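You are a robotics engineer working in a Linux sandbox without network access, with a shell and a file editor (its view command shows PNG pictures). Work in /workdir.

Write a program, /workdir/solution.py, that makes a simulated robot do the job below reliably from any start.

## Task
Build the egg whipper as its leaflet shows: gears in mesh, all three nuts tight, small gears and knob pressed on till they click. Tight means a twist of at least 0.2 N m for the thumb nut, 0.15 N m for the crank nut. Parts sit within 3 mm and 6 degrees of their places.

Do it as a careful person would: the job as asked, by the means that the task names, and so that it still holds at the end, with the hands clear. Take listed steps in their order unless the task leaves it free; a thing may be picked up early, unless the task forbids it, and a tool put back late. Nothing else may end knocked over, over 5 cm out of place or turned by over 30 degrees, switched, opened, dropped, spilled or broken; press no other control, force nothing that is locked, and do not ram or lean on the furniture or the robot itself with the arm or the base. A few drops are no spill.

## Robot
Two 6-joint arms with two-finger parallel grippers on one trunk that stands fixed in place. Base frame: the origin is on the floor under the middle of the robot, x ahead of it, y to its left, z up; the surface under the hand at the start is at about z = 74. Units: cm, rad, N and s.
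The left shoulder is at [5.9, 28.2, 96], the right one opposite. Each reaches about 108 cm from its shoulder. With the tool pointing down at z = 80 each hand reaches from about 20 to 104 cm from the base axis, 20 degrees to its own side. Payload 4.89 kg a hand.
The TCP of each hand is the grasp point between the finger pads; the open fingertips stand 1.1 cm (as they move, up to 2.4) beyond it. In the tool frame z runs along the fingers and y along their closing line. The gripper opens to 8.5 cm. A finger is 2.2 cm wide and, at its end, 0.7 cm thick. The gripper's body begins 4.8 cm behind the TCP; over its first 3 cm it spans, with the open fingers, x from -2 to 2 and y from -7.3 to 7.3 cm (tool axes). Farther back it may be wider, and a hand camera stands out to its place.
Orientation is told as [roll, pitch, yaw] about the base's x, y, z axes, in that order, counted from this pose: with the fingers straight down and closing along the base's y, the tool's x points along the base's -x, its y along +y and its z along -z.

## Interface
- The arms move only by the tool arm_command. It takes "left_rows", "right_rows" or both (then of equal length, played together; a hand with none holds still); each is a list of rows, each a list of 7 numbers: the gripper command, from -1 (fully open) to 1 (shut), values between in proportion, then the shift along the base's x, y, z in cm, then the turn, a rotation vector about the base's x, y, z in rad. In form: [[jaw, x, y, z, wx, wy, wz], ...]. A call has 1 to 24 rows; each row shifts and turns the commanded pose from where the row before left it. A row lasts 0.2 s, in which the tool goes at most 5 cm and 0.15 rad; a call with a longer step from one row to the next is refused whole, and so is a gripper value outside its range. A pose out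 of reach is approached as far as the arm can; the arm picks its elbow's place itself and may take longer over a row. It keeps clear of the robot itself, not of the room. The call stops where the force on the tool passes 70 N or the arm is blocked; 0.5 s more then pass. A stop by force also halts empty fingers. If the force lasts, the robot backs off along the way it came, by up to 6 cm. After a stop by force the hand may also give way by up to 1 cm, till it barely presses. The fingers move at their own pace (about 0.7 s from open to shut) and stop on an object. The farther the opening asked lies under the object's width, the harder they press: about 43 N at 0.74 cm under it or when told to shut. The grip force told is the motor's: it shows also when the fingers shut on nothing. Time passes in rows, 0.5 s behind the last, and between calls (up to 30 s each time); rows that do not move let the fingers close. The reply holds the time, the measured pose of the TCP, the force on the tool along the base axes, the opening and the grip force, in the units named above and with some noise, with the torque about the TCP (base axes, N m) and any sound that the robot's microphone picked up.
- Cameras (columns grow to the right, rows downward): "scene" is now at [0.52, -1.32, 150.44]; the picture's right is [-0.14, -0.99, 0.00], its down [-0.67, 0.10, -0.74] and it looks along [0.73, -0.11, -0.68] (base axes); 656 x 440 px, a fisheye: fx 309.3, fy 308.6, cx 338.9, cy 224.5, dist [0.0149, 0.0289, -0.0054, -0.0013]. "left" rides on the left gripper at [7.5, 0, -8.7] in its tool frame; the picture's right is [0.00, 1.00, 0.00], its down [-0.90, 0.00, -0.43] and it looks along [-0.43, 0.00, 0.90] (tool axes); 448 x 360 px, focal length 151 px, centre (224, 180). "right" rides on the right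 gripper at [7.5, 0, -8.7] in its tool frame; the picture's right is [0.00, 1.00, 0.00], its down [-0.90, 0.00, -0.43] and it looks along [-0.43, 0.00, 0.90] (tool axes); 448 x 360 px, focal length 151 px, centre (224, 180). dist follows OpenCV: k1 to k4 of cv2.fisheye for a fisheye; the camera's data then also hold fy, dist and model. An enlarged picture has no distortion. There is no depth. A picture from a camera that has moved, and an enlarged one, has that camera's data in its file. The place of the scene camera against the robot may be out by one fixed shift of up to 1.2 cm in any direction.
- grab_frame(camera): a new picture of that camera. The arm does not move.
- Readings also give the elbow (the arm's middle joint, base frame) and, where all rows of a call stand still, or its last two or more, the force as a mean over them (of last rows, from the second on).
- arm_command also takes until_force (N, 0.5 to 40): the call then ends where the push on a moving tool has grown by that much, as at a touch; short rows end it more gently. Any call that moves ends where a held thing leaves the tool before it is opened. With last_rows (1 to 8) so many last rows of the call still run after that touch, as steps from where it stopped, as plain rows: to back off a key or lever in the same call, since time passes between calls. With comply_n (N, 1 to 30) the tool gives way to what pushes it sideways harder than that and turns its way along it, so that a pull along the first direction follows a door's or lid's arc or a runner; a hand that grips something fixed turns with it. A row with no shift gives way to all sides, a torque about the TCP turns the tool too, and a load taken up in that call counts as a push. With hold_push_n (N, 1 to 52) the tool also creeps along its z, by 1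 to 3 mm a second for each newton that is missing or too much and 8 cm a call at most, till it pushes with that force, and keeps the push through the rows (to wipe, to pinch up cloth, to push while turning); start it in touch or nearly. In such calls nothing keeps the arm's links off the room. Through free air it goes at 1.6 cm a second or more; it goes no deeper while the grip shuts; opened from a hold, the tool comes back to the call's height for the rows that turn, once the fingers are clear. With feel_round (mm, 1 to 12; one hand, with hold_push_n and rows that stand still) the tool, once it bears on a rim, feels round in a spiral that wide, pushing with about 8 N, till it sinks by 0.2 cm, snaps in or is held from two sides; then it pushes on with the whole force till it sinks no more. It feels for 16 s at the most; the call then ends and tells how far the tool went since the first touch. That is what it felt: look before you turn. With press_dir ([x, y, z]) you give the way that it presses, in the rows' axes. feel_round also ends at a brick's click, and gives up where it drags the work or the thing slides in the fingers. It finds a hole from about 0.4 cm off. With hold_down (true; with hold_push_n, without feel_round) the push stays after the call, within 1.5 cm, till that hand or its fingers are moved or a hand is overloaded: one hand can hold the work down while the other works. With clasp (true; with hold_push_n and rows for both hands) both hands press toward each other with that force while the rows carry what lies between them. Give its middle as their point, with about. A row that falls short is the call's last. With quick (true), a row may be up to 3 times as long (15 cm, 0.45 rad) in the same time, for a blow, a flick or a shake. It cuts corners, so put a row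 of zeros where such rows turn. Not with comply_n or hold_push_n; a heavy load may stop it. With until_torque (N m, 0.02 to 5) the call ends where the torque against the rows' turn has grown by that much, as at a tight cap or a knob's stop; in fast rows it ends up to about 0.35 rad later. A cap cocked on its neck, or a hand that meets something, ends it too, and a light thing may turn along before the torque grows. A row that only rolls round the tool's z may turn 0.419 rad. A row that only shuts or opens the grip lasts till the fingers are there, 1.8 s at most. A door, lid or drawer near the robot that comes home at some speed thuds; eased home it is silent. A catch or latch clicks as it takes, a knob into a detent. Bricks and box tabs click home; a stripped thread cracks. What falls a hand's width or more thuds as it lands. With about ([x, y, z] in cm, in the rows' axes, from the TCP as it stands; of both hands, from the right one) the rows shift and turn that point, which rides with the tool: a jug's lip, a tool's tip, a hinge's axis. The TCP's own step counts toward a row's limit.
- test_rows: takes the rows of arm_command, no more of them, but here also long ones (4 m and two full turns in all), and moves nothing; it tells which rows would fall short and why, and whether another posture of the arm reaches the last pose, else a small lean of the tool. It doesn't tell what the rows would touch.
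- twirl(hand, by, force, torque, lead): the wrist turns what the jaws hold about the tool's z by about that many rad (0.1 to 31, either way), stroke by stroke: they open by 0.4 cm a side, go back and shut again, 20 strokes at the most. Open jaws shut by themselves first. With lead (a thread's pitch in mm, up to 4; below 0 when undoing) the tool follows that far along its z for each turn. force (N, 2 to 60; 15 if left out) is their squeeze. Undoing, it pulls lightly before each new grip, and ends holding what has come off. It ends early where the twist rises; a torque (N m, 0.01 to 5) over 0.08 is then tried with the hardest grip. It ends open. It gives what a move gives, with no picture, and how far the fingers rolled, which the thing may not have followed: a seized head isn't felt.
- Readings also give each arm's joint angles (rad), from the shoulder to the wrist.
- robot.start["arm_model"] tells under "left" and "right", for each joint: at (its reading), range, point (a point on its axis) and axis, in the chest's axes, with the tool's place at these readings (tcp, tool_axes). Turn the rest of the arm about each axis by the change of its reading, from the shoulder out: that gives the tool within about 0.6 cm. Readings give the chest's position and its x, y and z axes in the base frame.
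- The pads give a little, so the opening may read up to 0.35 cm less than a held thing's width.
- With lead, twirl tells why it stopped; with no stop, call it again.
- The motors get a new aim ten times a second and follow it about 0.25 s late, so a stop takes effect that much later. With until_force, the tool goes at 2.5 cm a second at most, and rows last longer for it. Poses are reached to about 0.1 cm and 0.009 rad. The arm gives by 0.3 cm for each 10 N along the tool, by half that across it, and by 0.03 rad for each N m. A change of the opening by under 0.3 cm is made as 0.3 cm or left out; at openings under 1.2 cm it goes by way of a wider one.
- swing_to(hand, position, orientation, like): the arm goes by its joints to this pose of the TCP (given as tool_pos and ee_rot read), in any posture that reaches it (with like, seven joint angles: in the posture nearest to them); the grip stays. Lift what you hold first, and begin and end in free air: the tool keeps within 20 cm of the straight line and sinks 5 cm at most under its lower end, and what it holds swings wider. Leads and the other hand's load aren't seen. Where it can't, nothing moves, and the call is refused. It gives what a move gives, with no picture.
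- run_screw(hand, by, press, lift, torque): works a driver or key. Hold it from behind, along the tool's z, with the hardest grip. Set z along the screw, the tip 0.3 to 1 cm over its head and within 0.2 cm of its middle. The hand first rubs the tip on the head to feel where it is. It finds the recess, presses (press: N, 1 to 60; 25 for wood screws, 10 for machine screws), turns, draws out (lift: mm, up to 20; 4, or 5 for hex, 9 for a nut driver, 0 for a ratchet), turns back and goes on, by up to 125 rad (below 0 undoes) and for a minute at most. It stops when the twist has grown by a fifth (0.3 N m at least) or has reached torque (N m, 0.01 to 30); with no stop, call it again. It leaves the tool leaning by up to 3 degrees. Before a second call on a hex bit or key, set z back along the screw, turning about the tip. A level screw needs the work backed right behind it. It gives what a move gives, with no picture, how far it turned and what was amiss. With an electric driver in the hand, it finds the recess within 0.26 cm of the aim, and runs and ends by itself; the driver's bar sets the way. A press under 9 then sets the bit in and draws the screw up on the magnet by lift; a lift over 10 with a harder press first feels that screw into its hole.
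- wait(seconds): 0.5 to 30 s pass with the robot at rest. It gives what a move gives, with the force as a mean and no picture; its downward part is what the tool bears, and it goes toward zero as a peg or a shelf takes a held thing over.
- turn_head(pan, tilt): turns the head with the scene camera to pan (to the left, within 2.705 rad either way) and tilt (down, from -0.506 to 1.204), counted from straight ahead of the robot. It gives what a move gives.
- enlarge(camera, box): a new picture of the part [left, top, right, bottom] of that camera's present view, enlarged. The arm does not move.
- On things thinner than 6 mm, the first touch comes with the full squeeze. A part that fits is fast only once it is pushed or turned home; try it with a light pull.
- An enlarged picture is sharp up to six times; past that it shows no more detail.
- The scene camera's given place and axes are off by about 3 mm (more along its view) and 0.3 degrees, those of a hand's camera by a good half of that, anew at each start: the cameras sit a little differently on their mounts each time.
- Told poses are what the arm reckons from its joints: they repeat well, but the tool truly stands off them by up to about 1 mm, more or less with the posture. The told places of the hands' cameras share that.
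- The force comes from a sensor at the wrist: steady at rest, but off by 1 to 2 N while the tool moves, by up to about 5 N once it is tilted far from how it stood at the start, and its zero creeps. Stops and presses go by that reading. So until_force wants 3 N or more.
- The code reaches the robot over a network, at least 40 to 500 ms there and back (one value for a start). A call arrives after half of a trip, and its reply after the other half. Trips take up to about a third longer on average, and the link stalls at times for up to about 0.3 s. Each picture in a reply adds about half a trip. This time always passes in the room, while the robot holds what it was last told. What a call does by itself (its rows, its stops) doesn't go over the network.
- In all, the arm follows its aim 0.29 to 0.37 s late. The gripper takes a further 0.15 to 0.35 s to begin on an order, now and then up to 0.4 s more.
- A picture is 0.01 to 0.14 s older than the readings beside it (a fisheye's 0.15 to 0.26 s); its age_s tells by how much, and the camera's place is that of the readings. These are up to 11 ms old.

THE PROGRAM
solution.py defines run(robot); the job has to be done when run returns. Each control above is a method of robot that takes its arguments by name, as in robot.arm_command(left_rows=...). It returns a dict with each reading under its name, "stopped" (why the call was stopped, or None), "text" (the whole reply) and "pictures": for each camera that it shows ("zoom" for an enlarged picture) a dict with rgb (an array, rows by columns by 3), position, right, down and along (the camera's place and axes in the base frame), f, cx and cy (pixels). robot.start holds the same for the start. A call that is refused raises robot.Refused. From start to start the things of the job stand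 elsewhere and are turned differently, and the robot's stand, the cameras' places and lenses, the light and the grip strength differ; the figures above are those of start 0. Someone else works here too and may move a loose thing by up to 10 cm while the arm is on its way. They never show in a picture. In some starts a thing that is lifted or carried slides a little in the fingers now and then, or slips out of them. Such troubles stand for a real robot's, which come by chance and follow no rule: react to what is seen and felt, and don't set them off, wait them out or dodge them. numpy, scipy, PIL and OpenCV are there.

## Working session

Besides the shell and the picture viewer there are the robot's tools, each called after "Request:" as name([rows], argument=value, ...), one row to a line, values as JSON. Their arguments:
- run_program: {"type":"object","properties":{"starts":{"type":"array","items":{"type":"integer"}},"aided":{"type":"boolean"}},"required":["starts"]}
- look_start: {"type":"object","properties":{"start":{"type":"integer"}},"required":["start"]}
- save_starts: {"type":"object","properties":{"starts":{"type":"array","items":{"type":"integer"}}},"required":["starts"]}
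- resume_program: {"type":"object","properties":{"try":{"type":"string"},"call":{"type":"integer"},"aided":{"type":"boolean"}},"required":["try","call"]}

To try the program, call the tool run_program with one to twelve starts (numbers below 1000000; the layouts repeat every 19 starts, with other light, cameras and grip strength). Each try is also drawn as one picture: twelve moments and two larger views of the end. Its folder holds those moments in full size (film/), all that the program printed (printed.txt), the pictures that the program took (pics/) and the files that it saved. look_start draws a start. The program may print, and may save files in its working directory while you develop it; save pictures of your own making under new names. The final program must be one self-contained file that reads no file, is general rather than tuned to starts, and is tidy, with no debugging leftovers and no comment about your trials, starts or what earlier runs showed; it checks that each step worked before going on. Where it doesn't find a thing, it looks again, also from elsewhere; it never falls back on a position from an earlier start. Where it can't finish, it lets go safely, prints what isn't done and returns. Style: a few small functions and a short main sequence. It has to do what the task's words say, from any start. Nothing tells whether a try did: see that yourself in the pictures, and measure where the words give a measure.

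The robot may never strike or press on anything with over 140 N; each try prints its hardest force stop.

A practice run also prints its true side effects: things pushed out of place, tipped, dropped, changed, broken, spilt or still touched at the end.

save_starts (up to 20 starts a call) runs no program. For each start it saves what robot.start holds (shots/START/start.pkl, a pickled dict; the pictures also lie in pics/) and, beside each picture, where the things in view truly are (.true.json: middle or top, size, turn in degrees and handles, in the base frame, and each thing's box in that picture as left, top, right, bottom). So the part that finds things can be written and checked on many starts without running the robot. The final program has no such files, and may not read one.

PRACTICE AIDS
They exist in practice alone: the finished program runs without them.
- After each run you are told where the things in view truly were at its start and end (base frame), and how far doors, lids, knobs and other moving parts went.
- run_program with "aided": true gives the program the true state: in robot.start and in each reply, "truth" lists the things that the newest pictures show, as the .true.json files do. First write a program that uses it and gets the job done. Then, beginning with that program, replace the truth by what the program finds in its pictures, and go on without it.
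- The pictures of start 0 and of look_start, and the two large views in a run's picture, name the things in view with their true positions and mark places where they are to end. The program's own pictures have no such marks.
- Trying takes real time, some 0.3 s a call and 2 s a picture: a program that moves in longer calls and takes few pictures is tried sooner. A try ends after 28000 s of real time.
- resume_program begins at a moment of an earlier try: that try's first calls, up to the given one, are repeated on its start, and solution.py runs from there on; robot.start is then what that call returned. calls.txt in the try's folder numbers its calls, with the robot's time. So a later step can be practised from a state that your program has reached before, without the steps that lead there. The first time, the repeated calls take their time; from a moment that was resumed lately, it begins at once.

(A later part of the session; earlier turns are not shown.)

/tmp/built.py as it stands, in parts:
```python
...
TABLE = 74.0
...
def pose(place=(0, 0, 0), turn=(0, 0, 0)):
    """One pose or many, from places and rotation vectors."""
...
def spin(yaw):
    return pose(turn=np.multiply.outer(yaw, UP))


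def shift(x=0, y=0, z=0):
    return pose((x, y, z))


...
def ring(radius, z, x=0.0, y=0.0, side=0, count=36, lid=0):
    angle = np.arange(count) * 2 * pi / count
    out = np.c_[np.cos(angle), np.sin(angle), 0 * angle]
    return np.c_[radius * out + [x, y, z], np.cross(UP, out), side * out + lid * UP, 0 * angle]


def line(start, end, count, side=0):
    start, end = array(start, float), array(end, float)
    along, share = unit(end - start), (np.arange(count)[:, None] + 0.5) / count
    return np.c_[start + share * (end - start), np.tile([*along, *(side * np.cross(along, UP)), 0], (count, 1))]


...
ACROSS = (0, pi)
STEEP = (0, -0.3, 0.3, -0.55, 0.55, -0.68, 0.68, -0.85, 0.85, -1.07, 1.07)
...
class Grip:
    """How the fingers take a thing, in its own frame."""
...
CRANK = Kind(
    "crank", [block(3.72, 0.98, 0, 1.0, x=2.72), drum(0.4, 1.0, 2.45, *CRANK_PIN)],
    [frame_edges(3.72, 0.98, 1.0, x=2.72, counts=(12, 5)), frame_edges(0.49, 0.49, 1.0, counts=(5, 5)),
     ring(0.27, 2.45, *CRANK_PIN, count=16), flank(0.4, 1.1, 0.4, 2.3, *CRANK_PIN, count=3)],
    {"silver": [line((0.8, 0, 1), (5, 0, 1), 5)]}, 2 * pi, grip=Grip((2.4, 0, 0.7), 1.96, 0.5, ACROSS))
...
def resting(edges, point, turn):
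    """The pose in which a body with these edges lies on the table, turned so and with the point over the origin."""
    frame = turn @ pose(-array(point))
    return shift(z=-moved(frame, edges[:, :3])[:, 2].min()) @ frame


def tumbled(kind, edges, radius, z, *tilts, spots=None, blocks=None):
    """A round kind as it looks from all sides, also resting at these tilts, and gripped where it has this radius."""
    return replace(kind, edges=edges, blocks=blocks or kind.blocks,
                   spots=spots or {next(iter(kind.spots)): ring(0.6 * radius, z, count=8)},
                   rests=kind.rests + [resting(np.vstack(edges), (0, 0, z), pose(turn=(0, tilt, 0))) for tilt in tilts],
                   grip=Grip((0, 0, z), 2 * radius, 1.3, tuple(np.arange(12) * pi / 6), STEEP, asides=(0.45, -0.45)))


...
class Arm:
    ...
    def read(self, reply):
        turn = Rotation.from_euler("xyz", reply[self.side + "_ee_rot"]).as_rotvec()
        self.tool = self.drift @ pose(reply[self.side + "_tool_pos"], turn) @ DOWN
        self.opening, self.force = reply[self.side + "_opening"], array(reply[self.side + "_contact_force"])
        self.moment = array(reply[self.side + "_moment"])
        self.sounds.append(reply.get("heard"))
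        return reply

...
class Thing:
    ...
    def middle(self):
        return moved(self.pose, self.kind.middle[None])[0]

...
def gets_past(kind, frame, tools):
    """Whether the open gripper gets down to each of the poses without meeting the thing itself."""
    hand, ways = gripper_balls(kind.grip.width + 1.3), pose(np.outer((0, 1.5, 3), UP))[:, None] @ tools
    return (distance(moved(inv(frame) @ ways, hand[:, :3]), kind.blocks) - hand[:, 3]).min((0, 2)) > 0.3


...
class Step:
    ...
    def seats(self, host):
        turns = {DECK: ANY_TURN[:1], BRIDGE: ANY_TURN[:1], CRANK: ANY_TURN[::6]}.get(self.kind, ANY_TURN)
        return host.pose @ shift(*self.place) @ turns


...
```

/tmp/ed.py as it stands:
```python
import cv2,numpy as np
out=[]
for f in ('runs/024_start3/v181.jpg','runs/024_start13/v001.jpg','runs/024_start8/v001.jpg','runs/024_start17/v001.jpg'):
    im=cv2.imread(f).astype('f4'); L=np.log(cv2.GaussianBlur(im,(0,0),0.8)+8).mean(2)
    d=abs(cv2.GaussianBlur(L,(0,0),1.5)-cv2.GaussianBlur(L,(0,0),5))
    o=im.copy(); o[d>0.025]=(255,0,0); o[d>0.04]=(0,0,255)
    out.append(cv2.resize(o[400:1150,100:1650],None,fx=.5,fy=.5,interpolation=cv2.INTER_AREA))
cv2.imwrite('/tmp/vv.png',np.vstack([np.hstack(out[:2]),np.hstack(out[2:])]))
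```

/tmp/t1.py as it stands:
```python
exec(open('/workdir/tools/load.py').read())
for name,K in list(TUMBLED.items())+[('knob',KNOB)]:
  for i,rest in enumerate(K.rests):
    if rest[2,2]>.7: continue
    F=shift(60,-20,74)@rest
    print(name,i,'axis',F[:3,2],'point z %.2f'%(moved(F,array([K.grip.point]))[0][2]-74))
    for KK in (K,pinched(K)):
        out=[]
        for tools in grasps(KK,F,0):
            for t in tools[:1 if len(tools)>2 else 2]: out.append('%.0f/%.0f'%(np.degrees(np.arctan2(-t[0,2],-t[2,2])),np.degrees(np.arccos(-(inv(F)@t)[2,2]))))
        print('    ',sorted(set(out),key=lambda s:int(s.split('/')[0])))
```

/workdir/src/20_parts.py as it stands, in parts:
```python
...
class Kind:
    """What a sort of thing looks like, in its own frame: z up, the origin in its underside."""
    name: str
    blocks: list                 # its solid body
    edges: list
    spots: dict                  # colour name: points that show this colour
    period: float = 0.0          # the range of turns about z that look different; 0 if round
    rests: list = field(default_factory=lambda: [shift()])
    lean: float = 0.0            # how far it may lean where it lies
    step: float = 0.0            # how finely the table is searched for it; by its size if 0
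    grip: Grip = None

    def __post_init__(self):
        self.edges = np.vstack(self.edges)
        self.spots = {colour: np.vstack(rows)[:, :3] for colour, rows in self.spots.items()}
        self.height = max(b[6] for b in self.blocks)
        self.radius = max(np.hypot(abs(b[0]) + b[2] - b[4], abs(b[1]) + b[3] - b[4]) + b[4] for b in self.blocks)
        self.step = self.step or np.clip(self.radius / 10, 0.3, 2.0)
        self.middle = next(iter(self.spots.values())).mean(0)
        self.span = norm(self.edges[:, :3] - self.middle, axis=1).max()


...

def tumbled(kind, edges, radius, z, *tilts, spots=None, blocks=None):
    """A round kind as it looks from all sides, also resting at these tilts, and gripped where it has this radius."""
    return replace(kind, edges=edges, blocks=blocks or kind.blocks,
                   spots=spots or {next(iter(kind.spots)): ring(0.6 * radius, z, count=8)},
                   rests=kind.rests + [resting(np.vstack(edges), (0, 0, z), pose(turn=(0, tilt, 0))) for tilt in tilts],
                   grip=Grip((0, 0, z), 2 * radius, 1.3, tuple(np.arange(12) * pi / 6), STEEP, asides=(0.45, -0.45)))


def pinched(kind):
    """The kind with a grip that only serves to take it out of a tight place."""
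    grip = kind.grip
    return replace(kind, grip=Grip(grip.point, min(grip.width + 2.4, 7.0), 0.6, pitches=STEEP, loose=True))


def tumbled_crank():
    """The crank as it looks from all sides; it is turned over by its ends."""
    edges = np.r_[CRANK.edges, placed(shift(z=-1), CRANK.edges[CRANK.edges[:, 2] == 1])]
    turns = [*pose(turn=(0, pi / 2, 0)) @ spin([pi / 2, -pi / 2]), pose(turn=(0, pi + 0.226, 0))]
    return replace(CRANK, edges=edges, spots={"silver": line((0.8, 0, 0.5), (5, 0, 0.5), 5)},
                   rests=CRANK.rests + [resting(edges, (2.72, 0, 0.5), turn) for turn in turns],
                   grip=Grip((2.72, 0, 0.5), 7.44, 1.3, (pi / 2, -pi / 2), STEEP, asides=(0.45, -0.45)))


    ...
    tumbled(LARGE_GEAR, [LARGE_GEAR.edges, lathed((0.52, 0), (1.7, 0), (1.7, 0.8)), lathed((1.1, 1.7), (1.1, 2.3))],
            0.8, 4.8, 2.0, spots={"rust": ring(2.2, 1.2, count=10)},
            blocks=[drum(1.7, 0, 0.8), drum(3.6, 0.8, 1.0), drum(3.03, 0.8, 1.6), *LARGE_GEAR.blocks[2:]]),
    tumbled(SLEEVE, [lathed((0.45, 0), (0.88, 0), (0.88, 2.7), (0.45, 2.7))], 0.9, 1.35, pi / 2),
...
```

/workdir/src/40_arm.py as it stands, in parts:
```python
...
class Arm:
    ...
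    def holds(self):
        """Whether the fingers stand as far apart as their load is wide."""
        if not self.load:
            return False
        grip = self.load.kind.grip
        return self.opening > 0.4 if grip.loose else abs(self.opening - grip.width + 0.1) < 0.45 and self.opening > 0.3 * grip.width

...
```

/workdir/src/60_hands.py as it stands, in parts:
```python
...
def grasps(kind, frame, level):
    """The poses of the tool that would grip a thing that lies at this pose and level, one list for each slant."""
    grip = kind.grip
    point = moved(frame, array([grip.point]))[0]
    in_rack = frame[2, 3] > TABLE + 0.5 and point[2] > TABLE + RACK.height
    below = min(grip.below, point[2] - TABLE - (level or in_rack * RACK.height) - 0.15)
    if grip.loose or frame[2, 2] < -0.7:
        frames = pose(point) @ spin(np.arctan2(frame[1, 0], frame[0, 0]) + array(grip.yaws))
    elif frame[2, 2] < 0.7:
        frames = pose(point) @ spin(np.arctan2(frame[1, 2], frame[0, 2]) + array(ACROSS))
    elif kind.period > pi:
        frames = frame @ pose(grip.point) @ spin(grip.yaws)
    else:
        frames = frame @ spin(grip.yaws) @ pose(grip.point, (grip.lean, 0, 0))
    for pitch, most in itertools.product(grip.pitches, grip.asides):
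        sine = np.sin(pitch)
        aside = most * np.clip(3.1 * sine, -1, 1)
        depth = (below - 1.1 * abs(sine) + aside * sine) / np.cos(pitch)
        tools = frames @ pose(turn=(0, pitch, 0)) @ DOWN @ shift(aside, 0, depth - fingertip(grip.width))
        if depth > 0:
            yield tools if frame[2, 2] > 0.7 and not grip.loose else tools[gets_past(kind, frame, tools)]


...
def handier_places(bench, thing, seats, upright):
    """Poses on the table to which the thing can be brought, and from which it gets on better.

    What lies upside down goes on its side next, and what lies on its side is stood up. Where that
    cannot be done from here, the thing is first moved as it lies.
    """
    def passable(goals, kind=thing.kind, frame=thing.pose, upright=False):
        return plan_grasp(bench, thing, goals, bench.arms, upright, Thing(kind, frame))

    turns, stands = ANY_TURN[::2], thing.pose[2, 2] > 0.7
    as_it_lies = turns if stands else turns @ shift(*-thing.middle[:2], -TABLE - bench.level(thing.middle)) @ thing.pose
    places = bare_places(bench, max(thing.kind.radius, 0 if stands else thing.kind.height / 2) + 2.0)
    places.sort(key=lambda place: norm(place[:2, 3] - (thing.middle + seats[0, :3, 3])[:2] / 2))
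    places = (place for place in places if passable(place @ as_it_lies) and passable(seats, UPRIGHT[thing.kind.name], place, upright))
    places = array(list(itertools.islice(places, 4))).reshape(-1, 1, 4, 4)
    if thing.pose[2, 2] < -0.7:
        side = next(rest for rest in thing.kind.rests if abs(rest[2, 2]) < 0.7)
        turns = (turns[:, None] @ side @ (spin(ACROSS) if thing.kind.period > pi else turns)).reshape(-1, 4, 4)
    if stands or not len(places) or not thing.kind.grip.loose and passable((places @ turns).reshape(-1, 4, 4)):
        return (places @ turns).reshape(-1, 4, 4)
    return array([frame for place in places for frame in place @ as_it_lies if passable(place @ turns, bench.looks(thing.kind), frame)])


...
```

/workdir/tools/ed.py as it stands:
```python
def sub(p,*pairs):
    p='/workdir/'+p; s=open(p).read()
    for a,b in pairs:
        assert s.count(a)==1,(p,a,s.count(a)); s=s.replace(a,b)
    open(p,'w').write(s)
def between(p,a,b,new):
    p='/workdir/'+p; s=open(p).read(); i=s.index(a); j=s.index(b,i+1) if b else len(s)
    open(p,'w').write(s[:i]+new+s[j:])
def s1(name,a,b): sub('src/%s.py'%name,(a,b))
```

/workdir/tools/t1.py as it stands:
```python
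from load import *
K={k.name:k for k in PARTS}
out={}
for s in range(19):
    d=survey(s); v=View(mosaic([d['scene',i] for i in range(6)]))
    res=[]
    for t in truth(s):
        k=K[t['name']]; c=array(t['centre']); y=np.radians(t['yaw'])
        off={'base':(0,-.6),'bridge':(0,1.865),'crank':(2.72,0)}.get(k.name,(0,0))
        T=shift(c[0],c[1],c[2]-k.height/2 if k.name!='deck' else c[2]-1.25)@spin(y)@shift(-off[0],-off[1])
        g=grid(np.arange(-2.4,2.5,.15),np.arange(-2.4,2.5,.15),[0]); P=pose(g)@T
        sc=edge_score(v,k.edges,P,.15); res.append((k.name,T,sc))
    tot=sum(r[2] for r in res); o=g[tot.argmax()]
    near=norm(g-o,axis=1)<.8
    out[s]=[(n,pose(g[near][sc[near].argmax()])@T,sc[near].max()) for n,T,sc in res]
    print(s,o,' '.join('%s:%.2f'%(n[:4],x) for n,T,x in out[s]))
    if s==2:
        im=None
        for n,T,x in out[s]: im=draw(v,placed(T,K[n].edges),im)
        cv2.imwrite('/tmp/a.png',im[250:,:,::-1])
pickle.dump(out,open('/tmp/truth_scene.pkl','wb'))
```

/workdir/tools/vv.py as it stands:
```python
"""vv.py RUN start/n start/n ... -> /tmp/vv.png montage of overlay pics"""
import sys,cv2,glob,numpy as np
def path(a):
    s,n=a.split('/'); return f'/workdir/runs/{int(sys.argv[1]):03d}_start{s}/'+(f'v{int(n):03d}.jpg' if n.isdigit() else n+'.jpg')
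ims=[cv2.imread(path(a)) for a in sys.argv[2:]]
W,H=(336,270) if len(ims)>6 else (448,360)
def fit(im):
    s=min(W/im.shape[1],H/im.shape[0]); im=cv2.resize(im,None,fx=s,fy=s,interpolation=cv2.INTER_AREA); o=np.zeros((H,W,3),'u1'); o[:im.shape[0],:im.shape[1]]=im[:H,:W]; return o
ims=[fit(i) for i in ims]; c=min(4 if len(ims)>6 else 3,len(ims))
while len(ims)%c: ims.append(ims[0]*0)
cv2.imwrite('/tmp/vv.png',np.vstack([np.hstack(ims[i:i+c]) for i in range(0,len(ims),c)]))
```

```bash
cd /workdir; cat > /tmp/e1.py <<'E'
exec(open('/workdir/tools/ed.py').read())
s1('20_parts','''    grip: Grip = None

    def __post''','''    grip: Grip = None
    pinch: Grip = None           # for tight places, where its grip does not serve
    midway: np.ndarray = None    # how it is put down on the way from lying head down to standing

    def __post''')
s1('20_parts','''def tumbled(kind, edges, radius, z, *tilts, spots=None, blocks=None):
    """A round kind as it looks from all sides, also resting at these tilts, and gripped where it has this radius."""
    return replace(kind, edges=edges, blocks=blocks or kind.blocks,
                   spots=spots or {next(iter(kind.spots)): ring(0.6 * radius, z, count=8)},
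                   rests=kind.rests + [resting(np.vstack(edges), (0, 0, z), pose(turn=(0, tilt, 0))) for tilt in tilts],
                   grip=Grip((0, 0, z), 2 * radius, 1.3, tuple(np.arange(12) * pi / 6), STEEP, asides=(0.45, -0.45)))


def pinched(kind):
    """The kind with a grip that only serves to take it out of a tight place."""
    grip = kind.grip
    return replace(kind, grip=Grip(grip.point, min(grip.width + 2.4, 7.0), 0.6, pitches=STEEP, loose=True))
''','''def tumbled(kind, edges, radius, z, *tilts, midway=None, **details):
    """A round kind as it looks from all sides, also resting at these tilts, and gripped where it has this radius."""
    def leaning(tilt):
        return resting(np.vstack(edges), (0, 0, z), pose(turn=(0, tilt, 0)))

    details.setdefault("spots", {next(iter(kind.spots)): ring(0.6 * radius, z, count=8)})
    return replace(kind, edges=edges, rests=kind.rests + [leaning(tilt) for tilt in tilts], midway=leaning(midway or tilts[0]),
                   grip=Grip((0, 0, z), 2 * radius, 1.3, tuple(np.arange(12) * pi / 6), STEEP, asides=(0.45, -0.45)), **details)


def pinched(kind):
    """The kind with a grip that only serves to take it out of a tight place."""
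    grip = kind.pinch or Grip(kind.grip.point, min(kind.grip.width + 2.4, 7.0), 0.6, pitches=STEEP)
    return replace(kind, grip=replace(grip, loose=True))
''')
s1('20_parts','''    return replace(CRANK, edges=edges, spots={"silver": line((0.8, 0, 0.5), (5, 0, 0.5), 5)},
                   rests=CRANK.rests + [resting(edges, (2.72, 0, 0.5), turn) for turn in turns],
''','''    rests = [resting(edges, (2.72, 0, 0.5), turn) for turn in turns]
    return replace(CRANK, edges=edges, spots={"silver": line((0.8, 0, 0.5), (5, 0, 0.5), 5)},
                   rests=CRANK.rests + rests, midway=rests[0],
''')
s1('20_parts','''            0.8, 4.8, 2.0, spots={"rust": ring(2.2, 1.2, count=10)},
''','''            0.8, 5.2, 2.02, midway=0.42, spots={"rust": ring(2.2, 1.2, count=10)},
            pinch=Grip((0, 2.9, 1.2), 2.0, 0.9, pitches=(0, -0.3, 0.3), lean=-pi / 2),
''')
s1('60_hands','''    if grip.loose or frame[2, 2] < -0.7:
        frames = pose(point) @ spin(np.arctan2(frame[1, 0], frame[0, 0]) + array(grip.yaws))
    elif frame[2, 2] < 0.7:
        frames = pose(point) @ spin(np.arctan2(frame[1, 2], frame[0, 2]) + array(ACROSS))
    elif kind.period > pi:
        frames = frame @ pose(grip.point) @ spin(grip.yaws)
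    else:
        frames = frame @ spin(grip.yaws) @ pose(grip.point, (grip.lean, 0, 0))
''','''    plain = frame[2, 2] > 0.7 and not grip.loose
    if grip.lean:
        frames = frame @ spin(grip.yaws) @ pose(grip.point, (grip.lean, 0, 0))
    elif plain:
        frames = frame @ pose(grip.point) @ spin(grip.yaws)
    elif grip.loose or frame[2, 2] < -0.7:
        frames = pose(point) @ spin(np.arctan2(frame[1, 0], frame[0, 0]) + array(grip.yaws))
    else:
        frames = pose(point) @ spin(np.arctan2(frame[1, 2], frame[0, 2]) + array(ACROSS))
''')
s1('60_hands','yield tools if frame[2, 2] > 0.7 and not grip.loose else tools[gets_past(kind, frame, tools)]','yield tools if plain else tools[gets_past(kind, frame, tools)]')
s1('60_hands','''    if thing.pose[2, 2] < -0.7:
        side = next(rest for rest in thing.kind.rests if abs(rest[2, 2]) < 0.7)
        turns = (turns[:, None] @ side @ (spin(ACROSS) if thing.kind.period > pi else turns)).reshape(-1, 4, 4)
''','''    if thing.pose[2, 2] < -0.3:
        turns = (turns[:, None] @ thing.kind.midway @ (spin(ACROSS) if thing.kind.period > pi else turns)).reshape(-1, 4, 4)
''')
s1('60_hands','''    What lies upside down goes on its side next, and what lies on its side is stood up. Where that
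    cannot be done from here, the thing is first moved as it lies.''','''    What lies head down is brought midway next, and what lies on its side is stood up. Where that
    cannot be done from here, the thing is first moved as it lies.''')
s1('40_arm','self.opening > 0.4 if grip.loose','self.opening > 0.25 if grip.loose')
E
python3 /tmp/e1.py; python3 /tmp/t1.py | grep -A2 large | cut -c1-220; export OMP_NUM_THREADS=1; time python3 tools/pst.py 4 6 2>&1 | cut -c1-170 | tail -40
```

```text
large gear 1 axis [ 0.901  0.    -0.434] point z 1.91
     ['-0/116', '0/116', '17/99', '32/84', '39/77', '49/67', '61/54']
     ['-154/90', '26/90']
(38, 114, 6, 1) large gear (80,-16) rest1 rack 1.4 leaflet 1.4 r37 PINCH(73,40 -0.4) !ripped where it lies !ripped where it lies
(38, 114, 6, 3) large gear (66,-15) rest1 base 0.4 rack 2.5 l relay(80,39 -0.4) !ripped where it lies !ripped where it lies
{'large gear': (76, 2, 8)} n/fail/pinch, max cpu 21.169806104000003
real	6m2.434s
user	11m34.369s
sys	0m3.869s
```

```bash
cd /workdir; cat > /tmp/e1.py <<'E'
exec(open('/workdir/tools/ed.py').read())
s1('60_hands','''    places.sort(key=lambda place: norm(place[:2, 3] - (thing.middle + seats[0, :3, 3])[:2] / 2))
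''','''    places += [shift(*thing.middle[:2], TABLE)] * (thing.handled and not stands)
    places.sort(key=lambda place: norm(place[:2, 3] - (thing.middle + seats[0, :3, 3])[:2] / 2))
''')
E
python3 /tmp/e1.py; export OMP_NUM_THREADS=1; (time python3 tools/pst.py 2 0,1,2,4,7,9,10,12,13,14,15,16) > /tmp/pst.txt 2>&1 & sleep 575; cut -c1-170 /tmp/pst.txt
```

```text
(38, 119, 15, 1) funnel (70,-28) rest2 rack 0.6 leaflet 12.1 !ripped where it lies !ripped where it lies
```

```bash
cd /workdir; awk '/-- step 14/{f=1} f' runs/038_start117/log.txt | grep -v " fit " | cut -c1-150 | head -50; cat tools/drop3.py | head -70
```

```text
-- step 14 knob call 510
  v269 overview
  v279 overview
  pick right knob [ 72.6   -28.43   75.149] tilt 0
!! Trouble: the right arm finds no clear way.
  #546 r2411 wait {'seconds': 0.5} z=111.96 F=[1.8 1.1 0.2] M=[-0.18  0.26  0.  ] open=4.00  
  #547 r2412 wait {'seconds': 0.5} z=111.96 F=[1.7 1.1 0.3] M=[-0.17  0.24  0.01] open=4.00  
-- step 14 knob call 547
  v305 overview
  v314 overview
  pick right knob [ 72.814 -28.437  75.15 ] tilt 0
!! Trouble: the right arm finds no clear way.
  #589 r2492 wait {'seconds': 0.5} z=112.02 F=[ 0.7  2.6 -0.4] M=[-0.37  0.08  0.01] open=4.00  
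  #590 r2493 wait {'seconds': 0.5} z=112.02 F=[ 0.7  2.3 -0.6] M=[-0.34  0.09  0.02] open=4.00  
-- step 14 knob call 590
  v347 overview
  v429 overview
  pick left knob [84.344 38.95  75.163] tilt 49
  #698 r2652 arm_c {'until_force': 12} z=81.43 F=[0.9 0.  0.2] M=[ 0.03  0.02 -0.14] open=4.03  
  held open=2.56
  #707 r2674 arm_c {'until_force': 12} z=79.15 F=[ 1.2 -0.4 -0.4] M=[0.06 0.15 0.  ] open=2.56  
  #710 r2679 arm_c {'until_force': 5.0} z=77.15 F=[ 1.8  0.  -0.3] M=[ 0.04  0.07 -0.03] open=2.56 stopped in row 11 (left hand): FORCE 
  set down at [38.502 19.041 74.   ] axis [0. 0. 1.]
  pick left knob [38.497 18.98  74.026] tilt 0
  #722 r2696 arm_c {'until_force': 12} z=81.43 F=[ 0.9 -0.2 -0.3] M=[ 0.03  0.13 -0.05] open=4.00  
  held open=2.48
  lined [ 0.005 -0.017] [ 3.449 -1.676  4.258]
  #738 r2725 arm_c {'until_force': 6.0} z=94.70 F=[0.9 0.9 1. ] M=[-0.02  0.15 -0.04] open=2.48 stopped in row 10 (left hand): FORCE 
  left [0.039 0.083 0.108] True
  #739 r2735 arm_c {'until_force': 30} z=94.08 F=[-2.8  9.3 26.1] M=[-0.08  0.11 -0.05] open=2.45  [('heard', 'snap')]
== s14 done: call 742 t=1569.5 real=2743
-- step 15 funnel call 742
  pick right funnel [ 45.849 -37.026  73.955] tilt 0
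  #748 r2756 arm_c {'until_force': 12} z=84.48 F=[0.9 2.  0.4] M=[-0.29  0.13  0.  ] open=6.80  
  held open=5.29
  lined [-0.014 -0.025] [-1.053  3.439  4.27 ]
  #763 r2793 arm_c {'until_force': 6.0} z=89.80 F=[1.1 1.1 1.7] M=[-0.2   0.12  0.01] open=5.29 stopped in row 20 (right hand): FORCE 
  left [ 0.047 -0.041 -0.116] True
== s15 done: call 766 t=1609.4 real=2797
-- step 16 strainer call 766
  pick right strainer [ 80.916 -42.861  73.996] tilt 0
  #771 r2810 arm_c {'until_force': 12} z=79.61 F=[0.7 2.2 0.6] M=[-0.3   0.08  0.02] open=6.80  
  held open=5.29
  lined [ 0.049 -0.025] [ 0.598  0.34  -1.111]
  #784 r2837 arm_c {'until_force': 6.0} z=91.39 F=[1.5 1.8 1.5] M=[-0.27  0.24  0.01] open=5.29 stopped in row 7 (right hand): FORCE 
  left [0.044 0.006 0.376] True
== s16 done: call 787 t=1642.3 real=2842
  #788 r2844 wait {'seconds': 0.5} z=94.39 F=[ 0.9  1.2 -0.5] M=[-0.19  0.14 -0.01] open=6.41  
  #789 r2845 wait {'seconds': 0.5} z=94.39 F=[ 1.   1.4 -0.5] M=[-0.22  0.14  0.01] open=6.41  
!! The egg whipper is built.
def _truth(b, kind, near):
    T = [t for t in b.robot.truth if t['name'] == _TRUE.get(kind.name, kind.name)]
    T.sort(key=lambda t: norm(array(t['centre'][:2]) - near[:2]))
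    return [(t['centre'], t.get('tilt')) for t in T[:1]]
_inspect = inspect
def inspect(b, arm, thing, tool):
    v = _inspect(b, arm, thing, tool)
    log('  INSPECT', thing.kind.name, v is not None, thing.pose[:3, 3], 'tilt %.0f' % np.degrees(np.arccos(thing.pose[2, 2].clip(-1, 1))), 'TRUE', _truth(b, thing.kind, thing.middle)); return v
def _get(b, kind, seats, upright, got):
    got.append(fetch(b, kind, seats, upright)); check_hold(got[-1])
def _drop(b, kind, n, dice):
    seats = _base(b).pose @ shift(0, 0, 16) @ ANY_TURN; upright = kind in (SMALL_GEAR, THUMB_NUT, CRANK_NUT, KNOB); got = []
    b.tried.clear()
    if not persist(b, _get, kind, seats, upright, got): return log('NOFETCH', n, kind.name)
    arm = got[-1]; thing = arm.load
    for k in range(30):
        at = arm.source[:3, 3] + np.r_[dice.normal(0, 2 + k / 4, 2), dice.uniform(7, 14)]
        tilt = dice.uniform(.2, .9) if kind not in (DECK, BRIDGE) else 0.1
        goals = (pose(at) @ ANY_TURN[dice.integers(8)::8] @ pose(turn=(0, tilt, 0)))[:, None] @ ANY_TURN[::2]
        if norm((at - _base(b).pose[:3, 3])[:2]) < 11: continue
        try: seat = best_seat(b, arm, goals.reshape(-1, 4, 4)); b.travel(arm, seat @ inv(arm.hold)); break
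        except Trouble: pass
    arm.open_to(kind.grip.width + 1.0); arm.open_to(0); log('DROP', n, kind.name, 'at', arm.aim[:3, 3], 'call', b.robot.n); free_hands(b)
    hide = [t for t in b.all(kind) if t is not thing]
    for t in hide: t.mounted = True
    t0 = b.robot.t; b.tried.clear()
    try:
        ok = persist(b, _get, kind, seats, upright, got)
        log('RECOVERED' if ok else 'FAILED', n, kind.name, 'in %.0f s' % (b.robot.t - t0))
        if ok:
            arm = got[-1]; log('  INHAND', _truth(b, kind, arm.load.middle)); arm.lift(3.0)
        free_hands(b)
        return ok
    finally:
        for t in hide: t.mounted = False
def run(robot):
    b = Bench(_Robot(robot)); take_stock(b); dice = np.random.default_rng(int(abs(b.things[0].pose[0, 3]) * 1000)); lost = set()
    for step in STEPS[:2]: persist(b, mount, step)
    for n, kind in enumerate(_DROPS):
        try:
            if kind not in lost and not _drop(b, kind, n, dice): lost.add(kind)
        except Exception:
            log(_tb.format_exc()); lost.add(kind)
            try: withdraw(b)
            except Exception as e: log('FREE', e)
    log('END cpu %.0f real %.0f' % (_tm.process_time(), _tm.time() - _T0))
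_DROPS = [BEATER, SMALL_GEAR, CRANK_NUT, CRANK, SMALL_GEAR, THUMB_NUT, LARGE_GEAR, STRAINER, KNOB, CRANK_NUT, SLEEVE, FUNNEL]
```

```bash
cd /workdir; grep stock runs/038_start117/log.txt | cut -c1-500; awk '/-- step 14/{f=1} f' runs/038_start117/log.txt | grep " fit " | awk '{split($5,a,"="); if (a[2]>0.5) print}' | cut -c1-130 | head -40; python3 tools/vv.py 38 117/269 117/278 117/277
```

```text
stock rack(72,-19) beater(74,-33) beater(53,-32) base(59,5) deck(49,33) bridge(64,34) large gear(74,-2) small gear(40,-12) small gear(43,6) funnel(45,-37) bowl(57,-18) leaflet(84,2) egg tray(63,-42) strainer(81,-43) crank(85,30) thumb nut(49,49) sleeve(43,50) sleeve(55,53) crank nut(72,8) knob(99,-22) head [-0.217  0.679]
  v273 fit knob n=1 sup=0.94 at [ 72.6   -28.43   75.149] d=[-0.088  0.026 -0.001] tilt=[-0.003  0.998] dyaw=0.024
  v280 fit knob n=1 sup=0.67 at [ 71.816 -28.436  75.153] d=[-0.136 -0.337  0.003] tilt=[0.013 0.998] dyaw=-0.038
  v283 fit knob n=1 sup=0.63 at [ 75.484 -27.596  74.015] d=[-0.159  0.071  0.015] tilt=[-0.  0.] dyaw=0.000
  v284 fit knob n=1 sup=0.79 at [ 70.338 -28.106  75.155] d=[-0.285  0.034  0.005] tilt=[-0.061  0.996] dyaw=0.043
  v286 fit knob n=1 sup=0.51 at [ 75.545 -27.282  75.145] d=[ 0.227  0.1   -0.005] tilt=[-0.998 -0.011] dyaw=0.063
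  v292 fit knob n=1 sup=0.54 at [ 75.303 -27.296  74.022] d=[-0.015  0.005  0.005] tilt=[-0.  0.] dyaw=0.000
  v295 fit knob n=1 sup=0.59 at [ 72.158 -28.484  75.159] d=[-0.003  0.011  0.001] tilt=[-0.025  0.998] dyaw=-0.001
  v299 fit knob n=1 sup=0.80 at [ 75.531 -27.213  75.116] d=[-0.007 -0.    -0.003] tilt=[-0.998 -0.007] dyaw=0.000
  v301 fit knob n=1 sup=0.56 at [ 75.524 -27.489  73.987] d=[ 0.185  0.381 -0.013] tilt=[0. 0.] dyaw=0.000
  v303 fit knob n=1 sup=0.51 at [ 75.511 -27.367  73.983] d=[ 0.007  0.001 -0.003] tilt=[ 0. -0.] dyaw=-0.000
  v308 fit knob n=1 sup=0.54 at [ 69.299 -27.413  74.003] d=[0.074 0.048 0.003] tilt=[ 0. -0.] dyaw=0.000
  v312 fit knob n=1 sup=1.00 at [ 72.814 -28.437  75.15 ] d=[ 0.001 -0.011 -0.   ] tilt=[-0.004  0.998] dyaw=0.003
  v315 fit knob n=1 sup=0.52 at [ 67.931 -27.255  75.15 ] d=[0.019 0.027 0.   ] tilt=[0.998 0.03 ] dyaw=-0.017
  v319 fit knob n=1 sup=0.53 at [ 72.951 -25.104  75.148] d=[-0.089 -0.509 -0.002] tilt=[ 0.112 -0.992] dyaw=0.121
  v326 fit knob n=1 sup=0.51 at [ 67.969 -27.316  75.158] d=[0.034 0.004 0.005] tilt=[0.994 0.094] dyaw=-0.000
  v328 fit knob n=1 sup=0.52 at [ 69.238 -25.466  75.129] d=[-0.005 -0.    -0.001] tilt=[-0.007 -0.998] dyaw=-0.001
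  v331 fit knob n=1 sup=0.62 at [ 73.081 -28.385  75.15 ] d=[-0.001  0.001 -0.   ] tilt=[0.024 0.998] dyaw=-0.000
  v336 fit knob n=1 sup=0.51 at [ 68.921 -27.232  74.003] d=[-0.005  0.349  0.003] tilt=[0. 0.] dyaw=-0.000
  v339 fit knob n=1 sup=0.51 at [ 67.984 -27.3    75.147] d=[-0.097  0.043 -0.003] tilt=[0.994 0.095] dyaw=0.020
  v348 fit knob n=1 sup=0.51 at [ 69.529 -28.476  75.147] d=[-0.039  0.081 -0.003] tilt=[-0.026  0.998] dyaw=0.006
  v352 fit knob n=1 sup=0.58 at [ 71.078 -27.531  74.007] d=[0.009 0.017 0.007] tilt=[0. 0.] dyaw=0.000
  v354 fit knob n=1 sup=0.55 at [ 68.282 -27.301  75.147] d=[-0.05   0.137 -0.003] tilt=[0.998 0.011] dyaw=0.038
  v357 fit knob n=1 sup=0.54 at [ 71.221 -27.362  74.009] d=[-0.004 -0.004 -0.001] tilt=[ 0. -0.] dyaw=-0.000
  v360 fit knob n=1 sup=0.56 at [ 67.945 -27.308  75.155] d=[-0.006 -0.002 -0.   ] tilt=[0.998 0.024] dyaw=0.000
  v370 fit knob n=1 sup=0.58 at [ 69.229 -27.742  74.008] d=[0.132 0.147 0.008] tilt=[0. 0.] dyaw=0.000
  v380 fit knob n=1 sup=0.58 at [ 68.337 -27.919  75.148] d=[-0.002  0.001 -0.   ] tilt=[ 0.997 -0.038] dyaw=0.000
  v419 fit knob n=1 sup=0.52 at [48.353 32.599 75.164] d=[ 0.014 -0.032 -0.005] tilt=[-0.935 -0.35 ] dyaw=0.002
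  v421 fit knob n=1 sup=0.57 at [84.791 41.751 75.142] d=[ 0.316 -0.053 -0.008] tilt=[-0.179 -0.982] dyaw=-0.105
  v422 fit knob n=1 sup=0.87 at [84.344 38.95  75.163] d=[0.123 0.531 0.013] tilt=[0.146 0.987] dyaw=-0.072
  v430 fit knob n=2 sup=0.87 at [84.35  38.955 75.149] d=[ 0.006  0.004 -0.015] tilt=[0.148 0.987] dyaw=-0.002
  v431 fit knob n=1 sup=0.83 at [84.375 38.974 75.154] d=[ 0.006 -0.024  0.01 ] tilt=[0.149 0.987] dyaw=-0.001
  v432 fit knob n=1 sup=0.81 at [84.395 38.955 78.153] d=[-0.001 -0.    -0.001] tilt=[0.148 0.987] dyaw=0.000
  v433 fit knob n=1 sup=0.85 at [38.567 18.904 75.963] d=[ 0.001 -0.002  0.003] tilt=[0.004 0.002] dyaw=0.000
  v434 fit knob n=1 sup=1.00 at [38.497 18.98  74.026] d=[-0.004 -0.061  0.026] tilt=[-0. -0.] dyaw=-0.000
  v435 fit knob n=1 sup=1.00 at [38.498 18.98  74.023] d=[-0.002 -0.004  0.023] tilt=[-0.  0.] dyaw=-0.000
  v443 fit knob n=2 sup=0.84 at [38.497 18.997 74.037] d=[-0.     0.017  0.012] tilt=[-0. -0.] dyaw=-0.000
  v444 fit knob n=1 sup=0.77 at [38.567 18.949 74.038] d=[-0.011 -0.049 -0.031] tilt=[-0.001  0.003] dyaw=-0.000
  v445 fit knob n=1 sup=0.78 at [38.548 18.954 74.071] d=[ 0.007 -0.04  -0.063] tilt=[-0.003  0.   ] dyaw=-0.000
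  v446 fit knob n=1 sup=0.80 at [38.577 18.921 74.061] d=[-0.014 -0.079 -0.054] tilt=[-0.011  0.012] dyaw=-0.000
  v447 fit knob n=1 sup=0.66 at [38.669 18.942 74.002] d=[-0.108 -0.082  0.005] tilt=[-0.244 -0.068] dyaw=0.002
```

View /tmp/vv.png

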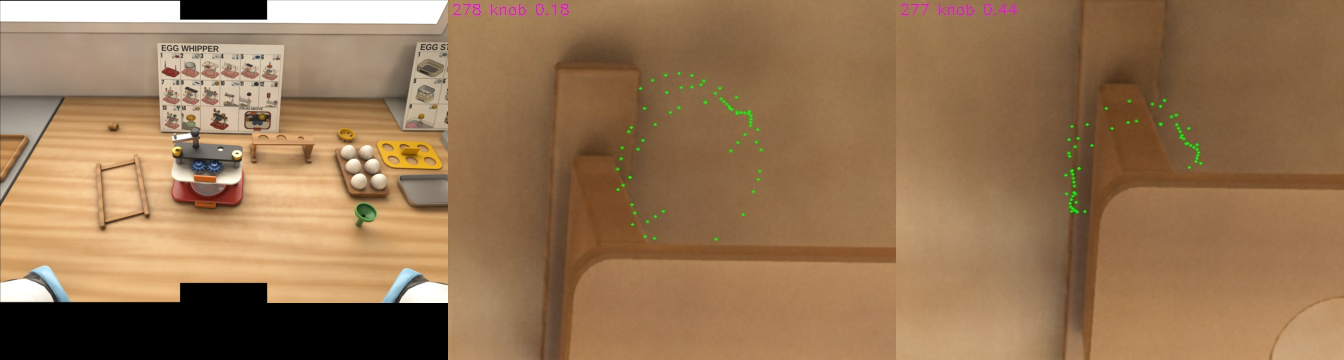

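```bash
cd /workdir; sed -n '/^def in_sight/,$p' src/30_vision.py; cat /tmp/pst.txt | cut -c1-200
```

```text
def in_sight(eyes, points, bodies):
    """Whether the points can be seen from the eyes past the bodies, which are (blocks, pose) pairs."""
    back = eyes[..., None, :] - points
    starts, free = points + 0.25 * unit(back), np.ones(back.shape[:-1], bool)
    for blocks, frame in bodies:
        start, way = moved(inv(frame), starts), turned(inv(frame), 0.9 * back) + 1e-9
        for one in blocks:
            enter, leave = np.sort((array(one[5:]) - start[..., 2:]) / way[..., 2:]).clip(0, 1).T
            nearest = (((one[:2] - start[..., :2]) * way[..., :2]).sum(-1) / (way[..., :2] ** 2).sum(-1)).T
            shares = [enter + part * (leave - enter) for part in (0.15, 0.5, 0.85)] + [nearest.clip(enter, leave)]
            inside = distance(start + array([share.T for share in shares])[..., None] * way, [one]).min(0)
            free &= inside > -0.02
    return free


def nearest_edges(view, pixels, normal, window):
    """For each pixel, how far along its normal the likeliest edge lies, and that edge's strength."""
    offsets = np.arange(-2 * window - 1.5, 2 * window + 1.6, 0.5)
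    across = pixels[:, None] + offsets[:, None] * normal[:, None]
    profile = sum(sample(view.rgb, across + k * normal[:, None, ::-1] * [1, -1]) for k in (-1.2, 0, 1.2)) / 3
    slope, offsets = norm(profile[:, 2:] - profile[:, :-2], axis=2), offsets[2:-2]
    before, peak, after = slope[:, :-2], slope[:, 1:-1], slope[:, 2:]
    merit = ((peak >= before) & (peak > after) & (peak > 2.5)) * np.sqrt(peak) * np.exp(-0.5 * (offsets / window) ** 2)
    best = np.arange(len(pixels)), merit.argmax(1)
    between = 0.25 * (before - after)[best] / np.minimum(before - 2 * peak + after, -1e-6)[best]
    return offsets[best[1]] + between.clip(-0.5, 0.5), peak[best] * (merit[best] > 0)


def fit(views, edges, where, x, spread, window=0.08):
    """Fit the numbers x so that edges[i] at the pose where(x, views[i]) lie on the edges in that view."""
    spread = np.maximum(spread, 1e-5)
    for shrink in (1, 0.7, 0.5, 0.4, 0.3, 0.3):
        slopes, gaps, weights, widths = [], [], [], []
        for view, rows in zip(views, edges):
            frames = array([where(x + change, view) for change in np.r_[[0 * x], 1e-3 * np.eye(len(x))]])
            pixels, normal, shown = view.outline(placed(frames, rows))
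            pixels, normal = pixels[:, shown[0]], normal[0, shown[0]]
            if len(normal):
                width = max(1.5, shrink * window * view.scale(moved(frames[0], rows[shown[0], :3]).mean(0)))
                gap, strength = nearest_edges(view, pixels[0], normal, width)
                slopes += list(((pixels[1:] - pixels[0]) * normal).sum(-1).T / 1e-3)
                gaps, weights, widths = [*gaps, *gap], [*weights, *(strength / 12).clip(max=1)], widths + [width] * len(gap)
        if len(gaps) < 12:
            break
        slopes, gaps, weights, widths, step = array(slopes), array(gaps), array(weights), array(widths), 0 * x
        for _ in range(6):
            trust = 0.3 * weights / (1 + ((gaps - slopes @ step) / (0.5 * widths)) ** 2) ** 2 * 1.5 / widths
            step = np.linalg.solve(slopes.T @ (slopes * trust[:, None]) + np.diag(spread ** -2),
                                   slopes.T @ (trust * gaps) - x / spread ** 2)
        x = x + step
    return x


def borne_out(view, edges, frame):
    """The share of the edges that the picture shows where the pose puts them; they have to run in all directions."""
    pixels, normal, shown = view.outline(placed(frame, edges))
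    if not shown.any():
        return 0.0
    width = max(1.5, 0.06 * view.scale(moved(frame, edges[shown, :3]).mean(0)))
    pixels, normal = pixels[shown], normal[shown]
    gap, strength = nearest_edges(view, pixels, normal, width)
    runs_along = agreement(sample(view.grain(1), pixels + gap[:, None] * normal), normal) > 0.03
    found = (abs(gap) < width) & (strength > 0) & runs_along
    facing = (normal @ ring(1, 0, count=12)[:6, :2].T) ** 4
    return min(found.sum() / max(shown.sum(), 12), 0.25 + ((found @ facing + 0.5) / (facing.sum(0) + 0.5)).min())


def visible(view, edges, frame, bodies):
    """Those of a thing's edges that neither the bodies nor the gripper hide in this view."""
    rows = placed(frame, edges)
    points = rows[:, :3] + 1.1 * rows[:, 9:] * unit(np.cross(rows[:, 3:6], view.eye - rows[:, :3]))
    return edges[in_sight(view.eye, points, bodies + view.gripper)]


def refine(views, kind, frame, spread, bodies, search=None, axes=shift(), above=-1.0):
    """A thing's exact pose, and how well the least favourable view bears it out.

    The given pose is trusted to the spread, which counts along and about the axes. The thing's
    edges above the given height are looked for as far off as the search.
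    """
    def at(x):
        return nudged(frame, turned(axes, x.reshape(-1, 3)).reshape(x.shape))

    def seen(there):
        return [visible(view, kind.edges[kind.edges[:, 2] > above], there, bodies + [(kind.blocks, there)]) for view in views]

    def rate(xs, step):
        return sum(edge_score(view, thinned(some, 150), at(xs), step) for view, some in zip(views, rows) if len(some))

    rows, spread = seen(frame), array(spread, float)
    if not any(len(some) for some in rows):
        return frame, 0.0
    _, x = climb(rate, spread if search is None else array(search, float), kind.span, 200, 0.03)
    rows = seen(at(x))
    x = fit(views, rows, lambda x, view: at(x), x, spread)
    return at(x), min(borne_out(view, some, at(x)) for view, some in zip(views, rows))
(38, 119, 15, 1) funnel (70,-28) rest2 rack 0.6 leaflet 12.1 !ripped where it lies !ripped where it lies
(35, 101, 13, 1) crank nut (78,-0) rest0 base 0.2 bowl 3.0 r17 !no way r17 !no way
```

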